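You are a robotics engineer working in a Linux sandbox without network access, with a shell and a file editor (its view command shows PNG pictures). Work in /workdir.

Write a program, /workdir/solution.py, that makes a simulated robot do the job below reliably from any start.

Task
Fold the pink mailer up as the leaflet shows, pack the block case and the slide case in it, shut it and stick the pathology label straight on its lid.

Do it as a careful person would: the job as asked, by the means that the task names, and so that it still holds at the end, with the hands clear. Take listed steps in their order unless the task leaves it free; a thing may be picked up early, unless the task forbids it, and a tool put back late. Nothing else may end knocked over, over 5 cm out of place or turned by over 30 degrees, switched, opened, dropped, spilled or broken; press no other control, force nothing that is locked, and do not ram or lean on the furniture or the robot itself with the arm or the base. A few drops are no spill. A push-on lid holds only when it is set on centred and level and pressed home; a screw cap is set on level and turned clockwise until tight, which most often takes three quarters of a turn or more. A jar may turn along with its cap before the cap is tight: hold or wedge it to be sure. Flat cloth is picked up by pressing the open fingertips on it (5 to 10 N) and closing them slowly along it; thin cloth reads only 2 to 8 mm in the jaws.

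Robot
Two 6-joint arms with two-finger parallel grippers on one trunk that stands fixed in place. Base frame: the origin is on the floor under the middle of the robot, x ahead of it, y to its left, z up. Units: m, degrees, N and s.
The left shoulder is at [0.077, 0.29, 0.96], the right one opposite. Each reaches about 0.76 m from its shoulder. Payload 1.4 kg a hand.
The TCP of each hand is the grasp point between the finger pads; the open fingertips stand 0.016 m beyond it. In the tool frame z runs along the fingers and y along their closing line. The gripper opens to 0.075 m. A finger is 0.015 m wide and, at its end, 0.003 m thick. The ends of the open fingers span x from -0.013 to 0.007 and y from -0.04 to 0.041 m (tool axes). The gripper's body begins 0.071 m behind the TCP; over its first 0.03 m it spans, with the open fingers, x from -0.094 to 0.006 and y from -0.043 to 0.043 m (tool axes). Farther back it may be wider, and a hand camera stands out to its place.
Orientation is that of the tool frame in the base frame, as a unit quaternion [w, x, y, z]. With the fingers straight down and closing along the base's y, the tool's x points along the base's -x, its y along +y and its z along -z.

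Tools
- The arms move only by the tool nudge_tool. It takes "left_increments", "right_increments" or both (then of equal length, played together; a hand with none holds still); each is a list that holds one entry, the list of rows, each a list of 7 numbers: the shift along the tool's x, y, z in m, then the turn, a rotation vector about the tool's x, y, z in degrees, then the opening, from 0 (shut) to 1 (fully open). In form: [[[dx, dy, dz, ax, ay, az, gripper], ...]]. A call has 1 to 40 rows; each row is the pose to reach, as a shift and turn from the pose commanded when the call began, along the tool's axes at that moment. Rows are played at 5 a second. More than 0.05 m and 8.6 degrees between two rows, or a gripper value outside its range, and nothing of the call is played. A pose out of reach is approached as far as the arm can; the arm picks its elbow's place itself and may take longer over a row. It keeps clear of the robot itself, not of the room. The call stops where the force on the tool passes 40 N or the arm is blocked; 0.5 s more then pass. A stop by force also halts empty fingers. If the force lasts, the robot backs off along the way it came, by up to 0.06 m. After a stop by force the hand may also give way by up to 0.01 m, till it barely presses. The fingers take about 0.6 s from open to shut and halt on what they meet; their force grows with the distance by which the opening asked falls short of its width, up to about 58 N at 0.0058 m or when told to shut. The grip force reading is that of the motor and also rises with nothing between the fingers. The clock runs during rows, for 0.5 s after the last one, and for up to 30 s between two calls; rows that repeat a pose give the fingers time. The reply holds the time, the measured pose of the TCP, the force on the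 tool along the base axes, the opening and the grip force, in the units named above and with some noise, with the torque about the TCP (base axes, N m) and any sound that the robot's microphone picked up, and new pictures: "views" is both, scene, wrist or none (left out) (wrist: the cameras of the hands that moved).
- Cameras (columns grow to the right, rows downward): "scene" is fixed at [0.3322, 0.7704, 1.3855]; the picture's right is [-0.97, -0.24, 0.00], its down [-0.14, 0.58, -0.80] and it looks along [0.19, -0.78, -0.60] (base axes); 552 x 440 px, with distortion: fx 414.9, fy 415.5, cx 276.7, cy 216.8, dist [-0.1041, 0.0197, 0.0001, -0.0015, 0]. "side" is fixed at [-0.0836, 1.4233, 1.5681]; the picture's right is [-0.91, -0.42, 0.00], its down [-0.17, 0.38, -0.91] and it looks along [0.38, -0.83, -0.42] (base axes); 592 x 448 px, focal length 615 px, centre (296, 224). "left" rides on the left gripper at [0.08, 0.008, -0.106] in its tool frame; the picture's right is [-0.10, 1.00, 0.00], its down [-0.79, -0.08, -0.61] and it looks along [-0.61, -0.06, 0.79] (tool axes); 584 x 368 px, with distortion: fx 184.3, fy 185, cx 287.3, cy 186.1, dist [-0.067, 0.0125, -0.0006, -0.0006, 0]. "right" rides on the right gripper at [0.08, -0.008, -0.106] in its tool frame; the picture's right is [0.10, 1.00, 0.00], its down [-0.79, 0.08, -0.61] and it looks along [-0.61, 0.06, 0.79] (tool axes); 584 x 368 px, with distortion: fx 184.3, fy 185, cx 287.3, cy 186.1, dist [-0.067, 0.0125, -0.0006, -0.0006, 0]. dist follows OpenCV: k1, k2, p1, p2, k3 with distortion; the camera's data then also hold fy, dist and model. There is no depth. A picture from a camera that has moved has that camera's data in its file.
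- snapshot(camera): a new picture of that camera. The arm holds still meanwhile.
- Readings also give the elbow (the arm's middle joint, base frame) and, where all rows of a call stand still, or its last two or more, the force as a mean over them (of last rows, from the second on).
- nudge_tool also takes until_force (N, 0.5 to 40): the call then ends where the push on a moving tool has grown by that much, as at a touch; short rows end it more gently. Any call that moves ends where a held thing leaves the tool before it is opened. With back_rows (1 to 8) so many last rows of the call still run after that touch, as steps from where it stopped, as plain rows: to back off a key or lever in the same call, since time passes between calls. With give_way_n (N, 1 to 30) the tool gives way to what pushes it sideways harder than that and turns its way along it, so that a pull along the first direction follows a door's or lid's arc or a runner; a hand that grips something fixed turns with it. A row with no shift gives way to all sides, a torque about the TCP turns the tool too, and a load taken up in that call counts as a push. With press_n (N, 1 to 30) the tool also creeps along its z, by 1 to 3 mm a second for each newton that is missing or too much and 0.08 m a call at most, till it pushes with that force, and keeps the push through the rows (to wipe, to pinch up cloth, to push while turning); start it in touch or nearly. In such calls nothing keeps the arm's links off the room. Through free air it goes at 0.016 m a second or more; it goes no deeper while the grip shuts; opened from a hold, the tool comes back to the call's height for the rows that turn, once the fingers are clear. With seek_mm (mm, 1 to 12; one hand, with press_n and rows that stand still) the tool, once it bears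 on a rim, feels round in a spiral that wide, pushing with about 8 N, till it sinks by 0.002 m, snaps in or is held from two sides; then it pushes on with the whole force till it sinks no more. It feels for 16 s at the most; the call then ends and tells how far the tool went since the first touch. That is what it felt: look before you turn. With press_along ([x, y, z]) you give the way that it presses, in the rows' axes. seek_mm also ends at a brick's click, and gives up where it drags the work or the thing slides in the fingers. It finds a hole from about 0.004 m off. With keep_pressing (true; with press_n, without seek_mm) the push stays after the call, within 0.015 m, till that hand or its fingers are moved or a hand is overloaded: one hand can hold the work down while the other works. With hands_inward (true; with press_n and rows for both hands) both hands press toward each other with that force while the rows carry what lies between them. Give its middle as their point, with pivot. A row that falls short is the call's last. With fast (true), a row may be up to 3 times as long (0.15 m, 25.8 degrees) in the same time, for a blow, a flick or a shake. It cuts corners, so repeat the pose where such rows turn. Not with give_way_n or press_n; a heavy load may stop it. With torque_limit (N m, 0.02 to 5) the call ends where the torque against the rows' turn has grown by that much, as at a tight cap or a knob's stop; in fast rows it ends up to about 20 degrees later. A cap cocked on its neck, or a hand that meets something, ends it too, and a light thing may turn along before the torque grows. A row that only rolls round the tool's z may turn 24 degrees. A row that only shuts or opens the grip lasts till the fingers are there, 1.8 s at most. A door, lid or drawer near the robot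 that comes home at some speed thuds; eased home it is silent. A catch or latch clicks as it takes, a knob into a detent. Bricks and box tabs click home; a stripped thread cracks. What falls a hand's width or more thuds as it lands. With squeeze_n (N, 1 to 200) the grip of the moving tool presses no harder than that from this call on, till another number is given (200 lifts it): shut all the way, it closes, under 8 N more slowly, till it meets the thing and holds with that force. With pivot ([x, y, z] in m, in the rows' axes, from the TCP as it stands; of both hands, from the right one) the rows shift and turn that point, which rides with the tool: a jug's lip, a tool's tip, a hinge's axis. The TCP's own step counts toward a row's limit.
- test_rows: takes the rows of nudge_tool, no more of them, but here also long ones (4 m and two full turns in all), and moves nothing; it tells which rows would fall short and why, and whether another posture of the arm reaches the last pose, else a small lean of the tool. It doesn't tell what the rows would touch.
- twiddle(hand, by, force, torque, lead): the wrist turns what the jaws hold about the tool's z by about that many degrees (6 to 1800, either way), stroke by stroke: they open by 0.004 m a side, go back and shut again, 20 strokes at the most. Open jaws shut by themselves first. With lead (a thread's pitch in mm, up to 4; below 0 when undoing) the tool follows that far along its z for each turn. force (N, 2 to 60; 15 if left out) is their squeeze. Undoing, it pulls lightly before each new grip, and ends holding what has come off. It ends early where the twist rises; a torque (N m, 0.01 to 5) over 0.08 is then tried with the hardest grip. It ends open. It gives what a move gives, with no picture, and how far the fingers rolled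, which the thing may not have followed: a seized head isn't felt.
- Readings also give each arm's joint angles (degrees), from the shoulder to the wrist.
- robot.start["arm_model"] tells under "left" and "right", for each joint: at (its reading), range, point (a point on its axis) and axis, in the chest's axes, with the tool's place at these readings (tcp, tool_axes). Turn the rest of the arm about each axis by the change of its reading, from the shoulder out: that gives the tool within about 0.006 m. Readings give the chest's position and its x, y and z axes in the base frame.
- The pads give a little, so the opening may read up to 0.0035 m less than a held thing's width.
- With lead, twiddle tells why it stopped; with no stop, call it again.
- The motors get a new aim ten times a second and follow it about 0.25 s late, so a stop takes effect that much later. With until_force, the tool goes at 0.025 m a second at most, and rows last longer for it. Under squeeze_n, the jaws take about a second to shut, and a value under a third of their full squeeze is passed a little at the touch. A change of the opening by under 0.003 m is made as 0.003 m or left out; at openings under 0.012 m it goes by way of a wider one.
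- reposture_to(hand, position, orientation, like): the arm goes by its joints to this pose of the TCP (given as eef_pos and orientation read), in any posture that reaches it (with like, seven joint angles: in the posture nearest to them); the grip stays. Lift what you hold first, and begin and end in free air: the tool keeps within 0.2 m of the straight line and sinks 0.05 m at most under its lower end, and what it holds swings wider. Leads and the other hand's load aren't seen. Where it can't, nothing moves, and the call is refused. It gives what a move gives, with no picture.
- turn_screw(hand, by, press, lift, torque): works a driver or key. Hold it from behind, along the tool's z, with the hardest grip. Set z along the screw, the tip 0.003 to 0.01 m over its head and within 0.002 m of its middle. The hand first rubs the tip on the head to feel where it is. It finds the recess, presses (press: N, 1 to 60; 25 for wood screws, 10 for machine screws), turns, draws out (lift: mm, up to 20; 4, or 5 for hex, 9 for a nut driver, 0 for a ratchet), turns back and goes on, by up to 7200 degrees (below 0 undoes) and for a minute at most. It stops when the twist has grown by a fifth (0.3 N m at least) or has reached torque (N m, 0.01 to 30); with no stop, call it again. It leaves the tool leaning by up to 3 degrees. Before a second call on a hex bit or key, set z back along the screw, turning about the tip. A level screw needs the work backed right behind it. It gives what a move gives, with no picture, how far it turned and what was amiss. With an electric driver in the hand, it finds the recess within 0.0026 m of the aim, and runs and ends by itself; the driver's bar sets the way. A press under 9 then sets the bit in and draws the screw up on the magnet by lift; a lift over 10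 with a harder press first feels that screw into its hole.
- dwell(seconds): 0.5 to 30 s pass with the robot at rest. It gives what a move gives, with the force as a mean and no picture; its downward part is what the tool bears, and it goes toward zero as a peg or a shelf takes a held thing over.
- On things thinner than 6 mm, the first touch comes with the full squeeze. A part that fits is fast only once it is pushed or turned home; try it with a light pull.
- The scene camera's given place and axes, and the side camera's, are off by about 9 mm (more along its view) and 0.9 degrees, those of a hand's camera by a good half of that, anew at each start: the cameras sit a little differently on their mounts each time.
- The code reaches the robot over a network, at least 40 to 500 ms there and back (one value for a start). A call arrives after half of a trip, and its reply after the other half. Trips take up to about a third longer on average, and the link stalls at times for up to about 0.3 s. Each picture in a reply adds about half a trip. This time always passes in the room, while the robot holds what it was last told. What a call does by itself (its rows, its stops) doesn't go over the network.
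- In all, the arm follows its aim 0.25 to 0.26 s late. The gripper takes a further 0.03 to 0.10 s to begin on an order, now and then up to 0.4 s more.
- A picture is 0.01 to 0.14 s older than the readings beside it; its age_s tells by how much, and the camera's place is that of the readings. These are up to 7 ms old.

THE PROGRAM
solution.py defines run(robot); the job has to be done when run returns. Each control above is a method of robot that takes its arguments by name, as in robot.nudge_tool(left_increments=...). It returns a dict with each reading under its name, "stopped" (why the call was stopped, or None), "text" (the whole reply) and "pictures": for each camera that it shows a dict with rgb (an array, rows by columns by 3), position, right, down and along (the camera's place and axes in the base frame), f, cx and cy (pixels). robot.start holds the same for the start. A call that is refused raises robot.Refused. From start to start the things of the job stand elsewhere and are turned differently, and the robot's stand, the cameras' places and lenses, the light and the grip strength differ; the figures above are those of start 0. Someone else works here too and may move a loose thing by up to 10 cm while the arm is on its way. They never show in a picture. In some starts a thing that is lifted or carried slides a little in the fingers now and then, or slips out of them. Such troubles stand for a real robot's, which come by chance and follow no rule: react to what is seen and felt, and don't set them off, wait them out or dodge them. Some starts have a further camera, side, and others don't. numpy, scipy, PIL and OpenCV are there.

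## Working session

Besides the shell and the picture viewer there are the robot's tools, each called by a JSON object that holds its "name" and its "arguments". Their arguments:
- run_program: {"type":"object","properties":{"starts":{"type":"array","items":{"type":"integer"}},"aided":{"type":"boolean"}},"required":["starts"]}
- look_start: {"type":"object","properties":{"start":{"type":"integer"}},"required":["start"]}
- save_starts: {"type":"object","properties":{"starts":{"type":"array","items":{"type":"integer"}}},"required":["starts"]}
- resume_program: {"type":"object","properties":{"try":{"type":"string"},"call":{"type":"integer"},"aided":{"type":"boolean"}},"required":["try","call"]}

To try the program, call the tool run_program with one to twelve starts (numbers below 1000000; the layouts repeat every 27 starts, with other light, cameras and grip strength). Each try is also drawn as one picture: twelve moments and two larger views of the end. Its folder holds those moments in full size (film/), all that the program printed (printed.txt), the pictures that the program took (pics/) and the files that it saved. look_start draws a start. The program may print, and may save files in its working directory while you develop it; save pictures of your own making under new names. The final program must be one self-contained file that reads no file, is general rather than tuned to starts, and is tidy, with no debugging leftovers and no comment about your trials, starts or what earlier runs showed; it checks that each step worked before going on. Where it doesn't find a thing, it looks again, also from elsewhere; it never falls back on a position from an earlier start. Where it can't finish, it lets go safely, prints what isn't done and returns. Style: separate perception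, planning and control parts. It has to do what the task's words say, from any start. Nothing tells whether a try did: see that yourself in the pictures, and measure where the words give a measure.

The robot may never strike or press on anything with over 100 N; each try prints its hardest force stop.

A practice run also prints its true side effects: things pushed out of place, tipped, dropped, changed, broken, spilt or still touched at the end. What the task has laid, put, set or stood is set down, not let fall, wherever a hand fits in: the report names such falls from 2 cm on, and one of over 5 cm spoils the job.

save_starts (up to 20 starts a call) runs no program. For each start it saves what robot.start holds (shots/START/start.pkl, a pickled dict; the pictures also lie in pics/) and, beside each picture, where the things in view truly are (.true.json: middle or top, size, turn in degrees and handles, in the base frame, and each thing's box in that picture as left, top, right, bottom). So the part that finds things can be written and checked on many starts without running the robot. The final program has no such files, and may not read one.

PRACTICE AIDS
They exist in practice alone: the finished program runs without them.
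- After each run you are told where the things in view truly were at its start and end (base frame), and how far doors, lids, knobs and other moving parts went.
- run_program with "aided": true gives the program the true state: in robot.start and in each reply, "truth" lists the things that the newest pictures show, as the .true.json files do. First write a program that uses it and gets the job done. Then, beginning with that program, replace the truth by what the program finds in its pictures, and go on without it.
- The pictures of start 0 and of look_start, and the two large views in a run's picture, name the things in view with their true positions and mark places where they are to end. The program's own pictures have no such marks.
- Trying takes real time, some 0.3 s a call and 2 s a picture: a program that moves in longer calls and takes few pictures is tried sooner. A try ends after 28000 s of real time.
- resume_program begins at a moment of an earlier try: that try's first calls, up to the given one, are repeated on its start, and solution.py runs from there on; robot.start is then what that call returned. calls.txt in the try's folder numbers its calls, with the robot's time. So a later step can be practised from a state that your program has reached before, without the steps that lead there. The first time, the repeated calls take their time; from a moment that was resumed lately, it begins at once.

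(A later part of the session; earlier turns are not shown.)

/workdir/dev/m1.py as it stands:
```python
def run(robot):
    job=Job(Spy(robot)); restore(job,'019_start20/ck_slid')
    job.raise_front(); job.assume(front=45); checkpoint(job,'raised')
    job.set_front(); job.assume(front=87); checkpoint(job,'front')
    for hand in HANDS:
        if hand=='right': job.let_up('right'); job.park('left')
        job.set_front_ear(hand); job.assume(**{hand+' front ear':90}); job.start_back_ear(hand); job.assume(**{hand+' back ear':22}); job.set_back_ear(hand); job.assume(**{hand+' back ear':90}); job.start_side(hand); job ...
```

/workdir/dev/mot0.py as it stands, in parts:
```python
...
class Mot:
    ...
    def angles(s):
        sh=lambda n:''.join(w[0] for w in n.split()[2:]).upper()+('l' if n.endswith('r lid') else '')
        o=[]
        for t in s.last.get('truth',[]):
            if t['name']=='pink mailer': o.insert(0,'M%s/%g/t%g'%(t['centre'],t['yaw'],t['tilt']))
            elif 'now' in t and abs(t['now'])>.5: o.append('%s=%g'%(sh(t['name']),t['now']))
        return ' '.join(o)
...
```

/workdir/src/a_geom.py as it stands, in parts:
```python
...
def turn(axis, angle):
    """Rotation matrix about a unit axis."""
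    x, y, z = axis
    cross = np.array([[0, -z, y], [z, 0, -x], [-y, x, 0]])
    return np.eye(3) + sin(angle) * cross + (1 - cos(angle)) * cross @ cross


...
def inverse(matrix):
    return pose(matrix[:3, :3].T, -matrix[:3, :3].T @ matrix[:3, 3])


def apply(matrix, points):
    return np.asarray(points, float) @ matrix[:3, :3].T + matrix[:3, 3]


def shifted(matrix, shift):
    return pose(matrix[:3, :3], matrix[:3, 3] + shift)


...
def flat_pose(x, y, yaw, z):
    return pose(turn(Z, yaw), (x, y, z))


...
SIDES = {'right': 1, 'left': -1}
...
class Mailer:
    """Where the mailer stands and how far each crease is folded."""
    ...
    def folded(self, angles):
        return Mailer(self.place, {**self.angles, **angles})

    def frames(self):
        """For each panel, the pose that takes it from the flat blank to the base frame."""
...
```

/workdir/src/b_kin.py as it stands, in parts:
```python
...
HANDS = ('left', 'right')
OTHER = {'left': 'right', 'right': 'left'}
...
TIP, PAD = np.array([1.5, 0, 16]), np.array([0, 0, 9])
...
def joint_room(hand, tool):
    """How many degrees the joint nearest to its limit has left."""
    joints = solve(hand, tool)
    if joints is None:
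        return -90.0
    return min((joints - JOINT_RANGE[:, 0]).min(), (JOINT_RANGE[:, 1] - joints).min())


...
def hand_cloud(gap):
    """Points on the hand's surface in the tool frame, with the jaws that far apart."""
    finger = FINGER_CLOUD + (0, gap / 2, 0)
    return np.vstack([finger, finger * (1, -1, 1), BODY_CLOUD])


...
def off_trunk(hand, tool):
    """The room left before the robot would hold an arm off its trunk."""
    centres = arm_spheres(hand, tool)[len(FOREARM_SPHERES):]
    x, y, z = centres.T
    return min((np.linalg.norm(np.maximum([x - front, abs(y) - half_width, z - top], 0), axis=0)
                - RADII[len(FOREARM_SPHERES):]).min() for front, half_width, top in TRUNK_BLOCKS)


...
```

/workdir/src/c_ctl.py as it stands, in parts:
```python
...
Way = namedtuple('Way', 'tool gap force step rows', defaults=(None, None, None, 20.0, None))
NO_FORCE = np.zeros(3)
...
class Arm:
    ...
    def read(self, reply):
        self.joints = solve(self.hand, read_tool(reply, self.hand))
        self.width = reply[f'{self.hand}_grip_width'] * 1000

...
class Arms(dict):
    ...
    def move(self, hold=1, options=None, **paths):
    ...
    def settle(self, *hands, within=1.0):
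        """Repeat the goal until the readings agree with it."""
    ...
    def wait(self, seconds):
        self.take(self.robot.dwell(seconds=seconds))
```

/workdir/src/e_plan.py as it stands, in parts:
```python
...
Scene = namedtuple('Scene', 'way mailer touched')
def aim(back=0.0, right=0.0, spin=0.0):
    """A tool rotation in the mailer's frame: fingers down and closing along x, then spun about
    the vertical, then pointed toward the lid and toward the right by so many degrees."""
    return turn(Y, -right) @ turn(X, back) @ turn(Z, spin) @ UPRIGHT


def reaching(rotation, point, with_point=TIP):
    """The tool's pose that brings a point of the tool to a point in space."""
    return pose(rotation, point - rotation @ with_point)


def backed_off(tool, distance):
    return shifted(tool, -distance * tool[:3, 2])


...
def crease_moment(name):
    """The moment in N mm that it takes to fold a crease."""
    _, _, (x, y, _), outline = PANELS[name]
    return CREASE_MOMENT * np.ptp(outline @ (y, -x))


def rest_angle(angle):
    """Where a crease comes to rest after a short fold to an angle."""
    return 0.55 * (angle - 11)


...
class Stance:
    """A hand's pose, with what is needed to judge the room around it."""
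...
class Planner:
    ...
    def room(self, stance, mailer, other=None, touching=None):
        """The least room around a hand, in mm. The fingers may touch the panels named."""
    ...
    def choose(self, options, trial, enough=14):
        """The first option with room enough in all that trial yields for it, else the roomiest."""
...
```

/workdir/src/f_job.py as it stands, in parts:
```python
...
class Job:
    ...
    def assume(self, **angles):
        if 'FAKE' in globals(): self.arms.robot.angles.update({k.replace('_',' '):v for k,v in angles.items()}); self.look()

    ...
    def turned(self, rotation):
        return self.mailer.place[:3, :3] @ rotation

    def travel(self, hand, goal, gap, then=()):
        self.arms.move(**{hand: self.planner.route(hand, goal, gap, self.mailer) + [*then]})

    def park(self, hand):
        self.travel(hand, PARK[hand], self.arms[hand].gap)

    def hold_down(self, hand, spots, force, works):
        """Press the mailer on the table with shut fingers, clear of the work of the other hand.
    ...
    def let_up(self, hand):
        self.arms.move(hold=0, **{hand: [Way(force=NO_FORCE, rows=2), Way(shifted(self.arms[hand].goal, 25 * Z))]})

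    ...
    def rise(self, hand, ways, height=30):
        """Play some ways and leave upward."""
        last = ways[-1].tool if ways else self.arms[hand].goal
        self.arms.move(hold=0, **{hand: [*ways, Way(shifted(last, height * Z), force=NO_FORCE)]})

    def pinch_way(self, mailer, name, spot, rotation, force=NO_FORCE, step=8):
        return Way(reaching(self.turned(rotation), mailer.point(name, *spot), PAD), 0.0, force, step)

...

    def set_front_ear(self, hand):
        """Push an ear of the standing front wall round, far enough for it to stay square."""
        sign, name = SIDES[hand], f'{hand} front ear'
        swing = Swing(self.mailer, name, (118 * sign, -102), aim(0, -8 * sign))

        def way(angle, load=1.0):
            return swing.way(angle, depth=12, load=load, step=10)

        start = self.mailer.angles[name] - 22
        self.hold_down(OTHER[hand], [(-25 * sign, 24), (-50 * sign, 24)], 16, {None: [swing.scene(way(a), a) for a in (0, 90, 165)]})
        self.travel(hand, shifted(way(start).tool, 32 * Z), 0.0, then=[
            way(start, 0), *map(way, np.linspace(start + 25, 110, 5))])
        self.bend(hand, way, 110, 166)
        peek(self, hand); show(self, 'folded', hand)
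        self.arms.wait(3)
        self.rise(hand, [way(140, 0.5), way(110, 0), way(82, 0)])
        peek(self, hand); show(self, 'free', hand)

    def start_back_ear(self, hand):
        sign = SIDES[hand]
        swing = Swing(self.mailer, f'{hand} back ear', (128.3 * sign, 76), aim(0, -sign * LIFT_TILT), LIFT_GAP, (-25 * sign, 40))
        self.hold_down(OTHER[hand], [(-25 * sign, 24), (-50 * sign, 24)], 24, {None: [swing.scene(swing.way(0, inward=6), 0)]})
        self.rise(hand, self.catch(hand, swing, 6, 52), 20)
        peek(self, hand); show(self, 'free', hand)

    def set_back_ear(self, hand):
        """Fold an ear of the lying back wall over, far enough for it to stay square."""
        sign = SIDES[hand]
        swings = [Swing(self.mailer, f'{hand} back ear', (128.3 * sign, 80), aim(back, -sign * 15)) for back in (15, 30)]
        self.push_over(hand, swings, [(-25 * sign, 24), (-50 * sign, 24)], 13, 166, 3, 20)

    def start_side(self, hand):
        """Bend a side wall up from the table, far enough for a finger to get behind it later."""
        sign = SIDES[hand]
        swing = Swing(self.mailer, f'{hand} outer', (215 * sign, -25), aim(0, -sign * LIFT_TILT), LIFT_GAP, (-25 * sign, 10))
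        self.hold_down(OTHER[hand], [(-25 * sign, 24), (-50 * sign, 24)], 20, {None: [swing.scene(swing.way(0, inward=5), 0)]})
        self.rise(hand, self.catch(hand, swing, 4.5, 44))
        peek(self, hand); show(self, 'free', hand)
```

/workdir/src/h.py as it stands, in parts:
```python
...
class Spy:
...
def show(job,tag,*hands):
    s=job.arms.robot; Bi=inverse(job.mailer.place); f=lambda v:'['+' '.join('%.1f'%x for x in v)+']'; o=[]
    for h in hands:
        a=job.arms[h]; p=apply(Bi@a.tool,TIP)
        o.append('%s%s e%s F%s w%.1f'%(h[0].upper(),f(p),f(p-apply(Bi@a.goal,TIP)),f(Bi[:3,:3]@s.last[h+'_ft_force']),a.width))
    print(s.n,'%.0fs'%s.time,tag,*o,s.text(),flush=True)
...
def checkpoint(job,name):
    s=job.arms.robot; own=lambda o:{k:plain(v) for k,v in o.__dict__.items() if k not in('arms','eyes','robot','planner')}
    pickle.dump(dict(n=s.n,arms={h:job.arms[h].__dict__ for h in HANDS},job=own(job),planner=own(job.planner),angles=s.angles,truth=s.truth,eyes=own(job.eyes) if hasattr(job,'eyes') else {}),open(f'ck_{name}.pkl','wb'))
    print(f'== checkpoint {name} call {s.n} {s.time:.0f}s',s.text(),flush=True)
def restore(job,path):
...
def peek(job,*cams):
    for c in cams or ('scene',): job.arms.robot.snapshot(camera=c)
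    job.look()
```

```bash
cd /workdir && cut -c1-220 runs/038_start20/printed.txt | tail -90; ls runs/038_start20 runs/038_start20/pics | head -80
```

```text
   choose 6 [None, (25, 24), 0, 30, 0] (4, array([158., 135.,  20., 116.,  40.,   6.,  46.]))
   catch left front ear table -2.3 edge -3.0 r -1.2 a 44.8
15 39s ear L[-112.8 -71.6 44.8] e[0.9 4.4 0.8] F[-0.1 -0.1 -1.5] w42.0 M(408 65 1|-90 t0) LFE=19
   catch front table -1.1 edge 10.4 r -3.8 a 59.9
20 59s around L[-105.2 -38.7 49.1] e[1.1 15.4 4.9] F[-1.5 -3.6 1.9] w7.7 M(410 65 1|-92 t0) F=91 LFE=24
22 62s rolled L[-102.8 -67.5 47.9] e[-0.1 4.8 4.4] F[-1.4 -0.9 2.4] w2.5 M(410 65 1|-92 t0) F=86 LFE=-30
24 64s free L[-99.7 -83.0 85.8] e[3.0 4.2 2.2] F[0.3 0.5 -0.5] w44.7 M(410 65 1|-92 t0) F=49 LFE=-4
== checkpoint raised call 24 64s M(410 65 1|-92 t0) F=49 LFE=-4
   choose 20 [(25, 24), -15, 30, 0] (1, array([ 49., 159.,  20.,  23.,  20.,  22.,  31.]))
   bend 92: 109 load 0.628 76s  L[-57.9 -39.6 53.0] e[1.8 14.2 4.1] F[-1.9 -4.1 0.2] w0.0 M(410 65 1|-92 t0) F=103 LFE=-4
   bend 137: 140 load 0.529 78s  L[-57.0 -14.0 38.1] e[-2.1 5.9 2.5] F[-1.0 -2.7 4.2] w0.0 M(410 65 1|-92 t0) F=135 LFE=-4
   bend 150: 145 load 0.630 80s  L[-57.2 -10.2 33.5] e[-2.7 2.9 6.4] F[-1.8 -3.7 7.2] w0.0 M(410 65 1|-92 t0) F=141 RFE=-11 LFE=-13
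   bend 150: 148 load 0.731 81s  L[-57.1 -8.9 32.1] e[-2.6 4.2 5.0] F[-2.4 -5.2 8.3] w0.0 M(410 65 1|-92 t0) F=143 RFE=-16 LFE=-18
32 81s folded L[-57.1 -8.9 32.1] e[-2.6 4.2 5.0] F[-2.4 -5.2 8.3] w0.0 R[31.7 18.1 -9.3] e[6.7 -5.9 -12.3] F[-0.3 -1.3 30.3] w0.0 M(410 65 1|-92 t0) F=143 RFE=-18 LFE=-20
35 91s released L[-65.2 -74.6 81.2] e[2.2 1.4 1.1] F[0.1 0.6 -0.5] w0.0 M(410 65 1|-92 t0) F=85 RFE=-9 LFE=-5
== checkpoint front call 35 91s M(410 65 1|-92 t0) F=85 RFE=-9 LFE=-5
   choose 20 [None, (25, 24), 0, 30, 0] (0, array([158.,  80.,  20., 109.,  40.,  68.,  50.]))
   bend 138: 110 load 2.639 105s  L[-108.4 -52.1 44.4] e[-53.7 -28.3 2.8] F[-11.0 2.3 4.3] w0.0 M(410 65 1|-92 t0) F=99 RFE=-9 LFE=15
   bend 138: 119 load 2.840 107s  L[-104.7 -56.2 45.2] e[-50.1 -32.3 3.5] F[-11.2 0.7 3.0] w0.0 M(409 63 2|-91 t0) F=99 RFE=-9 LFE=16
   bend 147: 144 load 2.841 108s  L[-97.6 -61.4 47.3] e[-46.6 -33.2 6.0] F[-9.9 3.8 6.5] w0.0 M(408 61 1|-89 t0) F=96 RFE=-9 LFE=24
   bend 166: 223 load 0.442 109s  L[-95.5 -95.3 47.9] e[-50.1 -55.7 7.6] F[-8.8 -0.8 2.9] w0.0 M(407 60 1|-88 t0) F=70 RFE=-9 LFE=9
43 109s folded L[-106.8 -85.3 47.9] e[-53.9 -52.1 7.6] F[-8.8 -0.2 2.9] w0.0 M(407 60 1|-88 t0) F=69 RFE=-9 LFE=6
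46 116s free L[-97.6 -24.1 69.9] e[-2.6 -8.5 -2.6] F[0.0 1.2 0.0] w0.0 M(408 60 1|-88 t0) F=85 RFE=-9 LFE=3
   choose 20 [None, (25, 24), 0, 30, 0] (0, array([118., 193.,  20.,  70.,  40.,  44.,  50.]))
   catch left back ear table -3.0 edge -4.9 r -2.1 a 42.0
52 129s free L[-114.3 76.5 38.8] e[-0.6 0.5 -3.1] F[0.1 0.1 -0.9] w42.3 M(408 60 1|-88 t0) F=85 RFE=-9 LFE=3? LBE=15
   choose 20 [(25, 24), 0, 30, 0] (0, array([191., 170.,  20.,  71.,  32.,  46.,  39.]))
   bend 58: 55 load 1.355 136s  L[-108.5 75.1 27.6] e[-1.4 -5.3 -0.1] F[-2.2 -1.9 0.5] w0.0 M(408 60 1|-88 t0) F=85 RFE=-9 LFE=3? LBE=54
   bend 83: 94 load 0.856 138s  L[-80.5 78.0 38.2] e[7.6 -3.5 2.0] F[-0.5 -0.5 -0.7] w0.0 M(408 60 1|-88 t0) F=85 RFE=-9 LFE=3 LBE=92
   bend 122: 128 load 0.557 140s  L[-61.1 82.2 33.6] e[4.3 -3.1 0.6] F[-2.5 -2.1 1.9] w0.0 M(408 60 1|-88 t0) F=85 RFE=-9 LFE=3? LBE=122
   bend 156: 154 load 0.658 141s  L[-49.9 82.9 19.9] e[1.4 -2.4 1.6] F[-1.8 -1.7 1.3] w0.0 M(408 60 1|-88 t0) F=85 RFE=-9 LFE=3? LBE=149
   bend 166: 168 load 0.559 142s  L[-45.5 82.5 11.5] e[0.6 -2.8 -1.4] F[-0.7 -2.3 1.5] w0.0 M(408 60 1|-88 t0) F=85 RFE=-9 LFE=3? LBE=163
60 142s folded L[-45.5 82.5 11.5] e[0.6 -2.8 -1.4] F[-0.7 -2.3 1.5] w0.0 R[29.2 22.5 -4.2] e[7.6 -1.9 -7.2] F[2.5 -0.4 24.6] w0.0 M(408 60 1|-88 t0) F=85 RFE=-9 LFE=3? LBE=164
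63 149s released L[-102.3 72.2 68.6] e[-1.1 1.0 1.1] F[1.1 1.8 -1.6] w0.0 M(408 60 1|-88 t0) F=85 RFE=-9 LFE=3 LBE=95
   choose 20 [None, (25, 24), 0, 30, 0] (0, array([169.,  98.,  20.,  70.,  40.,  24.,  50.]))
   catch left outer table -2.8 edge 2.9 r -13.3 a 48.4
69 166s free L[-195.0 -21.2 75.0] e[4.5 3.8 0.5] F[1.2 -0.6 -0.2] w42.3 M(408 61 1|-88 t0) F=85 RFE=-9 LFE=3 LBE=95 LT=10
== checkpoint left call 69 166s M(408 61 1|-88 t0) F=85 RFE=-9 LFE=3 LBE=95 LT=10
   choose 11 [None, (-50, 24), 0, 42, 90] (1, array([145., 142.,  20.,  21.,  11.,  31.,  50.]))
   bend 138: 151 load 0.474 186s  R[57.1 -39.6 45.6] e[2.4 -15.3 3.8] F[0.4 0.1 1.0] w0.0 M(408 61 1|-88 t0) F=119 LBE=95 LT=10
   bend 166: 174 load 0.475 187s  R[49.1 -46.7 39.7] e[3.7 -6.6 -0.6] F[-0.9 1.6 1.9] w0.0 M(408 61 1|-88 t0) F=118 LBE=95 LT=10
76 187s folded R[49.1 -46.7 39.7] e[3.7 -6.6 -0.6] F[-0.9 1.6 1.9] w0.0 M(408 61 1|-88 t0) F=118 LBE=95 LT=10
79 194s free R[85.1 -25.8 71.3] e[-3.6 -1.3 -1.6] F[-1.0 0.6 -1.3] w0.0 M(408 61 1|-88 t0) F=85 LBE=95 LT=10
   choose 16 [None, (-25, 24), 0, 30, 90] (1, array([171., 138.,  20.,  50.,  16.,  38.,  50.]))
   catch right back ear table -2.9 edge -4.1 r -1.8 a 49.9
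86 211s free R[114.2 77.5 33.3] e[0.5 1.5 -8.7] F[-0.7 0.3 -1.2] w42.0 M(408 61 1|-88 t0) F=85 RBE=18 LBE=95 LT=10
   choose 15 [(-25, 24), 0, 18, 0] (1, array([157., 128.,  20.,  62.,  15.,  27.,  22.]))
   bend 62: 53 load 1.990 224s  R[110.0 76.1 25.6] e[5.4 -4.9 -4.0] F[4.4 -3.2 1.9] w0.0 M(408 61 1|-88 t0) F=85 RBE=52 LBE=95 LT=10
   bend 81: 111 load 0.491 226s  R[71.1 81.6 44.5] e[-18.5 0.6 8.7] F[2.7 -1.7 0.2] w0.0 M(408 61 1|-88 t0) F=85 RBE=104 LBE=95 LT=10
   bend 139: 139 load 0.492 228s  R[54.8 87.5 28.8] e[-2.1 2.2 2.5] F[0.8 -2.8 1.4] w0.0 M(408 61 1|-88 t0) F=85 RBE=134 LBE=95 LT=10
   bend 166: 165 load 0.593 230s  R[46.2 87.4 14.3] e[0.1 2.0 1.3] F[1.2 -2.2 0.8] w0.0 M(408 61 1|-88 t0) F=85 RBE=159 LBE=95 LT=10
94 230s folded L[-29.6 21.9 -2.2] e[-4.6 -2.1 -5.2] F[0.9 0.1 21.8] w0.0 R[46.2 87.4 14.3] e[0.1 2.0 1.3] F[1.2 -2.2 0.8] w0.0 M(408 61 1|-88 t0) F=85 RBE=159 LBE=95 LT=10
97 236s released R[100.7 70.8 64.5] e[-0.5 -0.3 -2.9] F[-0.6 1.8 -0.2] w0.0 M(408 61 1|-88 t0) F=85 RBE=93 LBE=95 LT=10
   choose 16 [None, (-25, 24), 0, 30, 90] (1, array([171., 144.,  20.,  50.,  16.,  38.,  50.]))
   catch right outer table -2.5 edge 2.1 r -15.3 a 47.4
104 259s free R[197.8 -25.7 73.3] e[-2.7 -0.7 -1.5] F[-1.0 0.2 -0.7] w42.3 M(408 61 1|-88 t0) F=85 RBE=93 RT=8 LBE=95 LT=10
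== checkpoint right call 104 259s M(408 61 1|-88 t0) F=85 RBE=93 RT=8 LBE=95 LT=10
runs/038_start20:
calls.txt
ck_front.pkl
ck_left.pkl
ck_raised.pkl
ck_right.pkl
film
film.png
pics
printed.txt
solution.py

runs/038_start20/pics:
014_scene.json
014_scene.png
023_left.json
023_left.png
031_left.json
031_left.png
033_left.json
033_left.png
036_left.json
036_left.png
046_left.json
046_left.png
050_left.json
050_left.png
060_left.json
060_left.png
064_left.json
064_left.png
072_left.json
072_left.png
081_left.json
081_left.png
085_left.json
085_left.png
093_left.json
093_left.png
101_right.json
101_right.png
105_right.json
105_right.png
113_right.json
113_right.png
123_right.json
123_right.png
126_right.json
126_right.png
135_right.json
135_right.png
```

```bash
cd /workdir
python3 - <<'EOF'
import re
s=open('src/f_job.py').read()
a=s.index('    def set_front_ear'); b=s.index('    def start_back_ear')
s=s[:a]+'''    def set_front_ear(self, hand):
        """Pinch an ear of the standing front wall and turn it in, far enough for it to stay square."""
        sign, name, wall = SIDES[hand], f'{hand} front ear', 83

        def scene(angle, spin=None, gap=0.0):
            mailer = self.mailer.folded({'front': wall, name: angle})
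            rotation = aim(90 - wall, 0, sign * ((angle if spin is None else spin) - 90))
            way = self.pinch_way(mailer, name, (110 * sign, -99), rotation)
            return Scene(way._replace(gap=gap), mailer, (name, 'front'))

        start = self.mailer.angles[name]
        spin, = self.hold_down(OTHER[hand], [(-25 * sign, 24), (-50 * sign, 24)], 16, {
            (spin,): [scene(start, spin, 36), scene(90), scene(160)] for spin in (30, 40, 50)})
        around = scene(start, spin, 38).way
        self.travel(hand, backed_off(around.tool, 35), around.gap, then=[
            around, *(scene(start + share * (spin - start), spin, 17 * (1 - share)).way._replace(rows=2)
                      for share in (0, 0.5, 1)), Way(rows=1)])
        peek(self, hand); show(self, 'gripped', hand)
        self.arms.move(**{hand: [scene(angle).way for angle in np.linspace(spin, 162, 10)[1:]]})
        peek(self, hand); show(self, 'folded', hand)
        self.arms.wait(5)
        ways = [scene(angle).way for angle in np.linspace(162, 92, 6)[1:]]
        self.rise(hand, [*ways, Way(gap=22.0, rows=1), Way(rows=1)], 35)
        peek(self, hand); show(self, 'free', hand)

'''+s[b:]
s+='''
    def raise_back(self, hand='left'):
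        """Pinch a back ear, raise the back wall by it and keep hold."""
        sign, name = SIDES[hand], f'{hand} back ear'

        def scene(wall, ear, lean, gap=0.0):
            mailer = self.mailer.folded({'back': wall, name: ear})
            rotation = turn(X, wall) @ aim(-lean, sign * (ear - 90))
            force = -np.interp(wall, (0, 50, 85), (3, 7, 11)) * Z
            way = self.pinch_way(mailer, name, (113 * sign, 91), rotation, force if not gap else NO_FORCE)
            return Scene(way._replace(gap=gap), mailer, (name,))

        def trial(lean, ear):
            for way, mailer, touched in (scene(0, start, lean, 30), scene(45, ear, lean), scene(86, ear, lean)):
                yield self.planner.room(Stance(hand, *way[:3]), mailer, None, touched)

        start = self.mailer.angles[name]
        lean, ear = self.planner.choose(product((35, 28, 42, 20), (76, 70)), trial)
        around = scene(0, start, lean, 30).way
        self.travel(hand, backed_off(around.tool, 40), around.gap, then=[around])
        self.arms.settle(hand)
        self.arms.move(**{hand: [Way(gap=0.0, rows=1), Way(rows=1)]})
        peek(self, hand); show(self, 'gripped', hand)
        for walls in ((0, 10, 20, 30, 40), (50, 60, 70, 78, 86)):
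            self.arms.move(**{hand: [scene(wall, np.interp(wall, (0, 40), (start, ear)), lean).way for wall in walls]})
            peek(self, hand); show(self, 'raised', hand)

    def roll_over(self, hand):
        """Raise a side wall and roll its inner half down over the ears until the tab locks."""
        sign = SIDES[hand]
        outer, top, inner = (f'{hand} {part}' for part in ('outer', 'top', 'inner'))
        spot, row = 198.0, -8.0

        def scene(wall, over, lean, load=1.0):
            mailer = self.mailer.folded({outer: wall, top: over / 2, inner: over / 2})
            frame = mailer.frames()[inner]
            rotation = self.turned(aim(lean, -sign * np.interp(wall + over, (90, 170), (15, 0))))
            early = wall + over < 75
            point = apply(frame, (sign * (215 if early else spot), row, 0)) - 1.25 * frame[:3, 2]
            gap = np.clip(86 - sign * apply(inverse(mailer.place), point)[0] - 1.25 + np.interp(over, (90, 125), (12, 0)), 10, 70)
            gap = gap if over > 60 else 60.0
            finger = np.array([7, sign * (gap / 2 + 1.25), 16 - (215 - spot) * early])
            lever = spot - 150 if wall >= 90 else 115
            return Scene(Way(reaching(rotation, point, finger), gap, load * crease_moment(top) / lever * frame[:3, 2], 8),
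                         mailer, (outer, top, inner))

        start = self.mailer.angles[outer]
        path = [(start, 0), (start + 12, 8), (45, 20), (62, 28), (78, 36), (90, 45), (90, 65), (90, 85), (90, 105),
                (90, 125), (90, 145), (90, 162), (90, 178)]

        def trial(lean):
            for wall, over in path[::-2]:
                way, mailer, touched = scene(wall, over, lean)
                yield self.planner.room(Stance(hand, *way[:3]), mailer, None, touched)

        lean, = self.planner.choose([(30,), (36,), (24,)], trial)
        behind = shifted(scene(start, 0, lean).way.tool, self.turned(14 * sign * X))
        self.travel(hand, shifted(behind, 35 * Z), 60.0, then=[Way(behind, step=10), scene(start, 0, lean, 0.3).way])
        for part in (path[1:4], path[4:6], path[6:8], path[8:10], path[10:]):
            self.arms.move(**{hand: [scene(*point, lean).way for point in part]})
            peek(self, hand); show(self, 'roll %s' % (part[-1],), hand)
        self.arms.move(**{hand: [Way(force=NO_FORCE, rows=2), Way(gap=0.0, rows=1), Way(rows=2)]})
        peek(self, hand, 'scene'); show(self, 'shut', *HANDS)
'''
open('src/f_job.py','w').write(s)
open('dev/m1.py','w').write('''def run(robot):
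    job=Job(Spy(robot)); restore(job,'038_start20/ck_front')
    for hand in HANDS:
        if hand=='right': job.let_up('right'); job.park('left')
        job.set_front_ear(hand); job.assume(**{hand+' front ear':90}); job.start_back_ear(hand); job.assume(**{hand+' back ear':22}); job.set_back_ear(hand); job.assume(**{hand+' back ear':90}); checkpoint(job,hand)
    job.start_side('right'); job.assume(right_outer=18); checkpoint(job,'side')
    job.let_up('left'); job.park('right'); job.raise_back(); job.assume(back=86,left_back_ear=76); checkpoint(job,'back')
    job.roll_over('right'); checkpoint(job,'rolled')
''')
EOF
./mk dev/m1.py && timeout 200 python3 dev/fake.py 20 2>&1 | cut -c1-200 | tail -60
```

```text
   choose 20 [(30,), (50, 24), 0, 30, 0] (0, array([132., 101.,  20., 112.,  40.,  83.,  50.]))
39 16s gripped L[-104.7 -42.3 43.4] e[-0.0 -0.0 -0.0] F[-1.1 -0.3 0.4] w2.0 M(410 65 1|-92 t0) F=85 RFE=-9 LFE=-5
41 22s folded L[-52.9 -47.7 42.8] e[0.0 0.0 0.0] F[-1.1 -0.3 0.4] w2.0 M(410 65 1|-92 t0) F=85 RFE=-9 LFE=-5
Traceback (most recent call last):
  File "/workdir/dev/fake.py", line 36, in <module>
    G['FAKE']=f; G['run'](f)
                 ~~~~~~~~^^^
  File "solution.py", line 1023, in run
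    job.set_front_ear(hand); job.assume(**{hand+' front ear':90}); job.start_back_ear(hand); job.assume(**{hand+' back ear':22}); job.set_back_ear(hand); job.assume(**{hand+' back ear':90}); checkpoin
    ~~~~~~~~~~~~~~~~~^^^^^^
  File "solution.py", line 871, in set_front_ear
    self.rise(hand, [*ways, Way(gap=22.0, rows=1), Way(rows=1)], 35)
    ~~~~~~~~~^^^^^^^^^^^^^^^^^^^^^^^^^^^^^^^^^^^^^^^^^^^^^^^^^^^^^^^
  File "solution.py", line 786, in rise
    self.arms.move(hold=0, **{hand: [*ways, Way(shifted(last, height * Z), force=NO_FORCE)]})
                                                ~~~~~~~^^^^^^^^^^^^^^^^^^
  File "solution.py", line 65, in shifted
    return pose(matrix[:3, :3], matrix[:3, 3] + shift)
                ~~~~~~^^^^^^^^
TypeError: 'NoneType' object is not subscriptable
```

```bash
cd /workdir && python3 - <<'EOF'
s=open('src/f_job.py').read()
s=s.replace("last = ways[-1].tool if ways else self.arms[hand].goal","last = [self.arms[hand].goal, *(way.tool for way in ways if way.tool is not None)][-1]")
open('src/f_job.py','w').write(s)
EOF
./mk dev/m1.py && timeout 200 python3 dev/fake.py 20 2>&1 | cut -c1-200 | tail -60
```

```text
   choose 20 [(30,), (50, 24), 0, 30, 0] (0, array([132., 101.,  20., 112.,  40.,  83.,  50.]))
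39 16s gripped L[-104.7 -42.3 43.4] e[-0.0 -0.0 -0.0] F[-1.1 -0.3 0.4] w2.0 M(410 65 1|-92 t0) F=85 RFE=-9 LFE=-5
41 22s folded L[-52.9 -47.7 42.8] e[0.0 0.0 0.0] F[-1.1 -0.3 0.4] w2.0 M(410 65 1|-92 t0) F=85 RFE=-9 LFE=-5
44 31s free L[-79.0 -28.2 80.2] e[0.0 0.0 -0.0] F[-1.1 -0.3 0.4] w22.0 M(410 65 1|-92 t0) F=85 RFE=-9 LFE=-5
   choose 20 [None, (25, 24), 0, 30, 0] (0, array([104., 202.,  20.,  70.,  40.,  44.,  50.]))
   catch left back ear table -0.0 edge 0.0 r 1.2 a 51.3
51 46s free L[-113.8 76.0 44.9] e[-0.0 0.0 -0.0] F[-1.1 -0.3 0.4] w42.0 M(410 65 1|-92 t0) F=85 RFE=-9 LFE=90
   choose 20 [(25, 24), 0, 30, 0] (0, array([184., 177.,  20.,  71.,  22.,  46.,  39.]))
   bend 65: 65 load 1.154 52s  L[-102.0 81.6 31.1] e[-0.0 0.0 0.0] F[-1.1 -0.3 0.4] w2.0 M(410 65 1|-92 t0) F=85 RFE=-9 LFE=90 LBE=22
   bend 93: 93 load 1.155 54s  L[-82.3 83.1 37.0] e[0.0 0.0 0.0] F[-1.1 -0.3 0.4] w2.0 M(410 65 1|-92 t0) F=85 RFE=-9 LFE=90 LBE=22
   bend 121: 121 load 1.156 55s  L[-65.9 85.3 33.3] e[0.0 -0.0 -0.0] F[-1.1 -0.3 0.4] w2.0 M(410 65 1|-92 t0) F=85 RFE=-9 LFE=90 LBE=22
   bend 149: 149 load 1.157 57s  L[-53.3 85.3 21.7] e[-0.0 -0.0 -0.0] F[-1.1 -0.3 0.4] w2.0 M(410 65 1|-92 t0) F=85 RFE=-9 LFE=90 LBE=22
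   bend 166: 166 load 1.158 58s  L[-46.1 85.3 13.0] e[0.0 0.0 -0.0] F[-1.1 -0.3 0.4] w2.0 M(410 65 1|-92 t0) F=85 RFE=-9 LFE=90 LBE=22
59 58s folded L[-46.1 85.3 13.0] e[0.0 0.0 -0.0] F[-1.1 -0.3 0.4] w2.0 R[25.0 24.0 3.0] e[-0.0 0.0 0.0] F[0.4 0.4 0.0] w2.0 M(410 65 1|-92 t0) F=85 RFE=-9 LFE=90 LBE=22
62 63s released L[-101.2 71.1 67.4] e[0.0 0.0 0.0] F[-1.1 -0.3 0.4] w2.0 M(410 65 1|-92 t0) F=85 RFE=-9 LFE=90 LBE=22
== checkpoint left call 62 63s M(410 65 1|-92 t0) F=85 RFE=-9 LFE=90 LBE=90
   choose 6 [(30,), (-50, 24), 15, 42, 0] (1, array([151.,  91.,  20.,  27.,  17.,   6.,  50.]))
67 78s gripped R[104.7 -42.3 43.4] e[-0.0 0.0 0.0] F[0.4 0.4 0.0] w2.0 M(410 65 1|-92 t0) F=85 RFE=-9 LFE=90 LBE=90
69 84s folded R[52.9 -47.7 42.8] e[0.0 -0.0 0.0] F[0.4 0.4 0.0] w2.0 M(410 65 1|-92 t0) F=85 RFE=-9 LFE=90 LBE=90
72 93s free R[79.0 -28.2 80.2] e[0.0 -0.0 0.0] F[0.4 0.4 0.0] w22.0 M(410 65 1|-92 t0) F=85 RFE=-9 LFE=90 LBE=90
   choose 15 [None, (-25, 24), 0, 18, 45] (1, array([149., 154.,  20.,  64.,  15.,  45.,  31.]))
   !! arms apart -0
   catch right back ear table 0.0 edge -0.0 r 1.2 a 51.3
79 109s free R[113.8 76.0 44.9] e[0.0 -0.0 -0.0] F[0.4 0.4 0.0] w42.0 M(410 65 1|-92 t0) F=85 RFE=90 LFE=90 LBE=90
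   choose 16 [(-50, 24), 0, 30, 45] (1, array([169., 157.,  20.,  51.,  19.,  16.,  22.]))
   bend 65: 65 load 1.183 119s  R[102.0 81.6 31.1] e[-0.0 0.0 -0.0] F[0.4 0.4 0.0] w2.0 M(410 65 1|-92 t0) F=85 RFE=90 RBE=22? LFE=90 LBE=90
   bend 93: 93 load 1.184 120s  R[82.3 83.1 37.0] e[-0.0 0.0 0.0] F[0.4 0.4 0.0] w2.0 M(410 65 1|-92 t0) F=85 RFE=90 RBE=22? LFE=90 LBE=90
   bend 121: 121 load 1.185 122s  R[65.9 85.3 33.3] e[-0.0 -0.0 0.0] F[0.4 0.4 0.0] w2.0 M(410 65 1|-92 t0) F=85 RFE=90 RBE=22? LFE=90 LBE=90
   bend 149: 149 load 1.186 123s  R[53.3 85.3 21.7] e[-0.0 0.0 0.0] F[0.4 0.4 0.0] w2.0 M(410 65 1|-92 t0) F=85 RFE=90 RBE=22? LFE=90 LBE=90
   bend 166: 166 load 1.187 124s  R[46.1 85.3 13.0] e[0.0 0.0 0.0] F[0.4 0.4 0.0] w2.0 M(410 65 1|-92 t0) F=85 RFE=90 RBE=22? LFE=90 LBE=90
88 124s folded L[-50.0 24.0 3.0] e[0.0 -0.0 0.0] F[-1.1 -0.3 0.4] w2.0 R[46.1 85.3 13.0] e[0.0 0.0 0.0] F[0.4 0.4 0.0] w2.0 M(410 65 1|-92 t0) F=85 RFE=90 RBE=22? LFE=90 LBE=90
91 130s released R[101.2 71.1 67.4] e[0.0 0.0 -0.0] F[0.4 0.4 0.0] w2.0 M(410 65 1|-92 t0) F=85 RFE=90 RBE=22? LFE=90 LBE=90
== checkpoint right call 91 130s M(410 65 1|-92 t0) F=85 RFE=90 RBE=90? LFE=90 LBE=90
   choose 15 [None, (-25, 24), 0, 18, 45] (1, array([149., 159.,  20.,  64.,  15.,  45.,  50.]))
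   catch right outer table -0.0 edge -0.0 r 1.0 a 43.8
98 148s free R[200.5 -25.0 77.4] e[0.0 -0.0 0.0] F[0.4 0.4 0.0] w42.0 M(410 65 1|-92 t0) F=85 RFE=90 RBE=90? LFE=90 LBE=90
== checkpoint side call 98 148s M(410 65 1|-92 t0) F=85 RFE=90 RBE=90? RO=18 LFE=90 LBE=90
   choose -110 [35, 76] (0, array([ 71., 167.,  20., 174.,  40., 356.]))
Traceback (most recent call last):
  File "/workdir/dev/fake.py", line 36, in <module>
    G['FAKE']=f; G['run'](f)
                 ~~~~~~~~^^^
  File "solution.py", line 1025, in run
    job.let_up('left'); job.park('right'); job.raise_back(); job.assume(back=86,left_back_ear=76); checkpoint(job,'back')
                                           ~~~~~~~~~~~~~~^^
  File "solution.py", line 911, in raise_back
    lean, ear = self.planner.choose(product((35, 28, 42, 20), (76, 70)), trial)
                ~~~~~~~~~~~~~~~~~~~^^^^^^^^^^^^^^^^^^^^^^^^^^^^^^^^^^^^^^^^^^^^
  File "solution.py", line 630, in choose
    raise Failure('there is no room for the hands')
sol.Failure: there is no room for the hands
```

```bash
cd /workdir && cat dev/lib.py && cat > /tmp/t.py <<'EOF'
exec(open('/workdir/dev/lib.py').read())
for xc in (340,370,410,450):
  for yc in (30,65):
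    m=Mailer(flat_pose(xc,yc,-90,740)).folded({'front':85,'left front ear':90,'left back ear':90})
    o=[]
    for lean in (0,8,15,22,30,38):
        T=reaching(m.place[:3,:3]@aim(-lean),m.point('left back ear',-113,91),PAD)
        o.append(joint_room('left',T))
    m2=m.folded({'back':86,'left back ear':76}); o2=[]
    for b in (30,45,55,65,75):
        T=reaching(m.place[:3,:3]@turn(X,86)@aim(b-86,14),m2.point('left back ear',-113,91),PAD)
        o2.append((round(joint_room('left',T)),round(off_trunk('left',T)) if joint_room('left',T)>-6 else None,round(apply(T,hand_cloud(0))[:,2].min()-740)))
    print(xc,yc,np.round(o),o2)
EOF
python3 /tmp/t.py
```

```text
import glob,sys,pickle
for _f in sorted(glob.glob('/workdir/src/[a-g]_*.py')): exec(compile(open(_f).read(),_f,'exec'))
np.set_printoptions(precision=1, suppress=True, linewidth=170)
class _A:
    def __init__(s,h): s.goal=PARK[h]; s.gap=0; s.force=NO_FORCE
PL=Planner({h:_A(h) for h in HANDS})
340 30 [ 36.  22.   9. -90. -90. -90.] [(41, 26, 34), (26, 12, 33), (18, 8, 23), (11, -16, 0), (-19, None, -22)]
340 65 [ 38.  25.  13.  -3. -90. -90.] [(36, 26, 34), (21, 12, 33), (13, 8, 23), (3, -17, 0), (-29, None, -22)]
370 30 [ 29.  13. -90. -90. -90. -90.] [(47, 56, 34), (32, 42, 33), (23, 37, 23), (14, 12, 0), (-13, None, -22)]
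370 65 [ 32.  18.  -1. -90. -90. -90.] [(43, 56, 34), (27, 42, 33), (19, 36, 23), (9, 11, 0), (-20, None, -22)]
410 30 [ 16. -90. -90. -90. -90. -90.] [(56, 96, 34), (40, 82, 33), (31, 72, 23), (20, 51, 0), (-5, 39, -22)]
410 65 [ 22. -90. -90. -90. -90. -90.] [(52, 96, 34), (36, 82, 33), (27, 71, 23), (16, 50, 0), (-10, None, -22)]
450 30 [-90. -90. -90. -90. -90. -90.] [(66, 136, 34), (49, 122, 33), (40, 110, 23), (25, 90, 0), (3, 79, -22)]
450 65 [-90. -90. -90. -90. -90. -90.] [(62, 136, 34), (45, 122, 33), (36, 109, 23), (22, 89, 0), (-1, 78, -22)]
```

```bash
cd /workdir && python3 - <<'EOF'
s=open('src/f_job.py').read()
a=s.index('    def raise_back'); b=s.index('    def roll_over')
s=s[:a]+'''    def raise_back(self, hand='left'):
        """Pinch a back ear and turn the back wall up by it, as far as the wrist allows.

        Returns whether the wall stands; the hand then keeps hold of it."""
        sign, name = SIDES[hand], f'{hand} back ear'
        start, ear = self.mailer.angles['back'], self.mailer.angles[name]

        def scene(wall, lean, gap=0.0):
            swung = np.interp(wall, (start, start + 30), (ear, 76)) if start > 15 else ear
            mailer = self.mailer.folded({'back': wall, name: swung})
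            rotation = turn(X, wall) @ aim(lean - start, sign * (swung - 90))
            force = -np.interp(wall, (0, 50, 85), (3, 7, 11)) * Z
            way = self.pinch_way(mailer, name, (113 * sign, 91), rotation, NO_FORCE if gap else force)
            return Scene(way._replace(gap=gap), mailer, (name,))

        def trial(lean, end):
            for way, mailer, touched in (scene(start, lean, 30), scene(end, lean)):
                yield self.planner.room(Stance(hand, *way[:3]), mailer, None, touched)

        lean, end = self.planner.choose(
            [(lean, min(86, start + 64 - lean)) for lean in (-14, -8, -3, 2, 8, 14, 20)], trial, enough=11)
        around, arm = scene(start, lean, 30).way, self.arms[hand]
        if arm.gap == 30:
            self.arms.move(**{hand: [around]})
        else:
            self.travel(hand, backed_off(around.tool, 40), around.gap, then=[around])
        self.arms.settle(hand)
        self.arms.move(**{hand: [Way(gap=0.0, rows=1), Way(rows=1)]})
        peek(self, hand); show(self, 'gripped', hand)
        self.arms.move(**{hand: [scene(wall, lean).way for wall in np.linspace(start, end, 9)]})
        peek(self, hand); show(self, 'raised', hand)
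        if end < 86:
            self.arms.wait(3)
            self.arms.move(**{hand: [*(scene(wall, lean).way for wall in np.linspace(end, rest_angle(end), 4)),
                                     Way(force=NO_FORCE, rows=1), Way(gap=30.0, rows=1), Way(rows=1)]})
            peek(self, hand); show(self, 'let go', hand)
        return end >= 86

'''+s[b:]
open('src/f_job.py','w').write(s)
s=open('dev/m1.py').read()
s=s.replace("job.raise_back(); job.assume(back=86","job.raise_back(); job.assume(back=30); job.raise_back(); job.assume(back=86")
open('dev/m1.py','w').write(s)
EOF
./mk dev/m1.py && timeout 200 python3 dev/fake.py 20 2>&1 | cut -c1-200 | tail -22
```

```text
91 130s released R[101.2 71.1 67.4] e[0.0 0.0 -0.0] F[0.4 0.4 0.0] w2.0 M(410 65 1|-92 t0) F=85 RFE=90 RBE=22? LFE=90 LBE=90
== checkpoint right call 91 130s M(410 65 1|-92 t0) F=85 RFE=90 RBE=90? LFE=90 LBE=90
   choose 15 [None, (-25, 24), 0, 18, 45] (1, array([149., 159.,  20.,  64.,  15.,  45.,  50.]))
   catch right outer table -0.0 edge -0.0 r 1.0 a 43.8
98 148s free R[200.5 -25.0 77.4] e[0.0 -0.0 0.0] F[0.4 0.4 0.0] w42.0 M(410 65 1|-92 t0) F=85 RFE=90 RBE=90? LFE=90 LBE=90
== checkpoint side call 98 148s M(410 65 1|-92 t0) F=85 RFE=90 RBE=90? RO=18 LFE=90 LBE=90
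   choose 12 [2, 62.0] (1, array([ 85.,  47.,  20.,  12.,  14.,  31., 369.]))
103 158s gripped L[-80.0 89.7 27.5] e[0.0 0.0 0.0] F[-1.1 -0.3 0.4] w2.0 M(410 65 1|-92 t0) F=85 RFE=90 RBE=90? RO=18 LFE=90 LBE=90
105 162s raised L[-80.0 46.5 47.5] e[0.0 0.0 -0.0] F[-1.1 -0.3 0.4] w2.0 M(410 65 1|-92 t0) F=85 RFE=90 RBE=90? RO=18 LFE=90 LBE=90
108 168s let go L[-80.0 73.0 42.4] e[-0.0 -0.0 0.0] F[-1.1 -0.3 0.4] w30.0 M(410 65 1|-92 t0) F=85 RFE=90 RBE=90? RO=18 LFE=90 LBE=90
   choose 15 [-8, 86] (0, array([ 15., 221.,  20., 105.,  27.,  54., 394.]))
111 171s gripped L[-80.0 66.7 43.1] e[0.0 0.0 -0.0] F[-1.1 -0.3 0.4] w2.0 M(410 65 1|-92 t0) F=85 B=30 RFE=90 RBE=90? RO=18 LFE=90 LBE=90
113 175s raised L[-86.9 26.4 37.3] e[0.0 0.0 0.0] F[-1.1 -0.3 0.4] w2.0 M(410 65 1|-92 t0) F=85 B=30 RFE=90 RBE=90? RO=18 LFE=90 LBE=90
== checkpoint back call 113 175s M(410 65 1|-92 t0) F=85 B=86 RFE=90 RBE=90? RO=18 LFE=90 LBE=76
   choose 12 [36] (0, array([179.,  49.,  20.,  56.,  15.,  12.,  42.]))
116 184s roll (62, 28) R[148.3 -3.6 103.7] e[0.0 0.0 0.0] F[0.4 0.4 0.0] w60.0 M(410 65 1|-92 t0) F=85 B=86 RFE=90 RBE=90? RO=18 LFE=90 LBE=76
118 187s roll (90, 45) R[82.3 -3.6 104.1] e[-0.0 0.0 -0.0] F[0.4 0.4 0.0] w60.0 M(410 65 1|-92 t0) F=85 B=86 RFE=90 RBE=90? RO=18 LFE=90 LBE=76
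120 189s roll (90, 85) R[66.7 -3.6 79.4] e[-0.0 0.0 0.0] F[0.4 0.4 0.0] w62.5 M(410 65 1|-92 t0) F=85 B=86 RFE=90 RBE=90? RO=18 LFE=90 LBE=76
122 191s roll (90, 125) R[63.1 -3.6 47.4] e[-0.0 0.0 0.0] F[0.4 0.4 0.0] w45.8 M(410 65 1|-92 t0) F=85 B=86 RFE=90 RBE=90? RO=18 LFE=90 LBE=76
124 193s roll (90, 178) R[79.7 -3.6 23.1] e[0.0 0.0 0.0] F[0.4 0.4 0.0] w12.6 M(410 65 1|-92 t0) F=85 B=86 RFE=90 RBE=90? RO=18 LFE=90 LBE=76
127 194s shut L[-86.9 26.4 37.3] e[0.0 0.0 0.0] F[-1.1 -0.3 0.4] w2.0 R[79.7 -3.6 23.1] e[0.0 0.0 0.0] F[0.4 0.4 0.0] w2.0 M(410 65 1|-92 t0) F=85 B=86 RFE=90 RBE=90? RO=18 LFE=90 LBE=76
== checkpoint rolled call 127 194s M(410 65 1|-92 t0) F=85 B=86 RFE=90 RBE=90? RO=18 LFE=90 LBE=76
```

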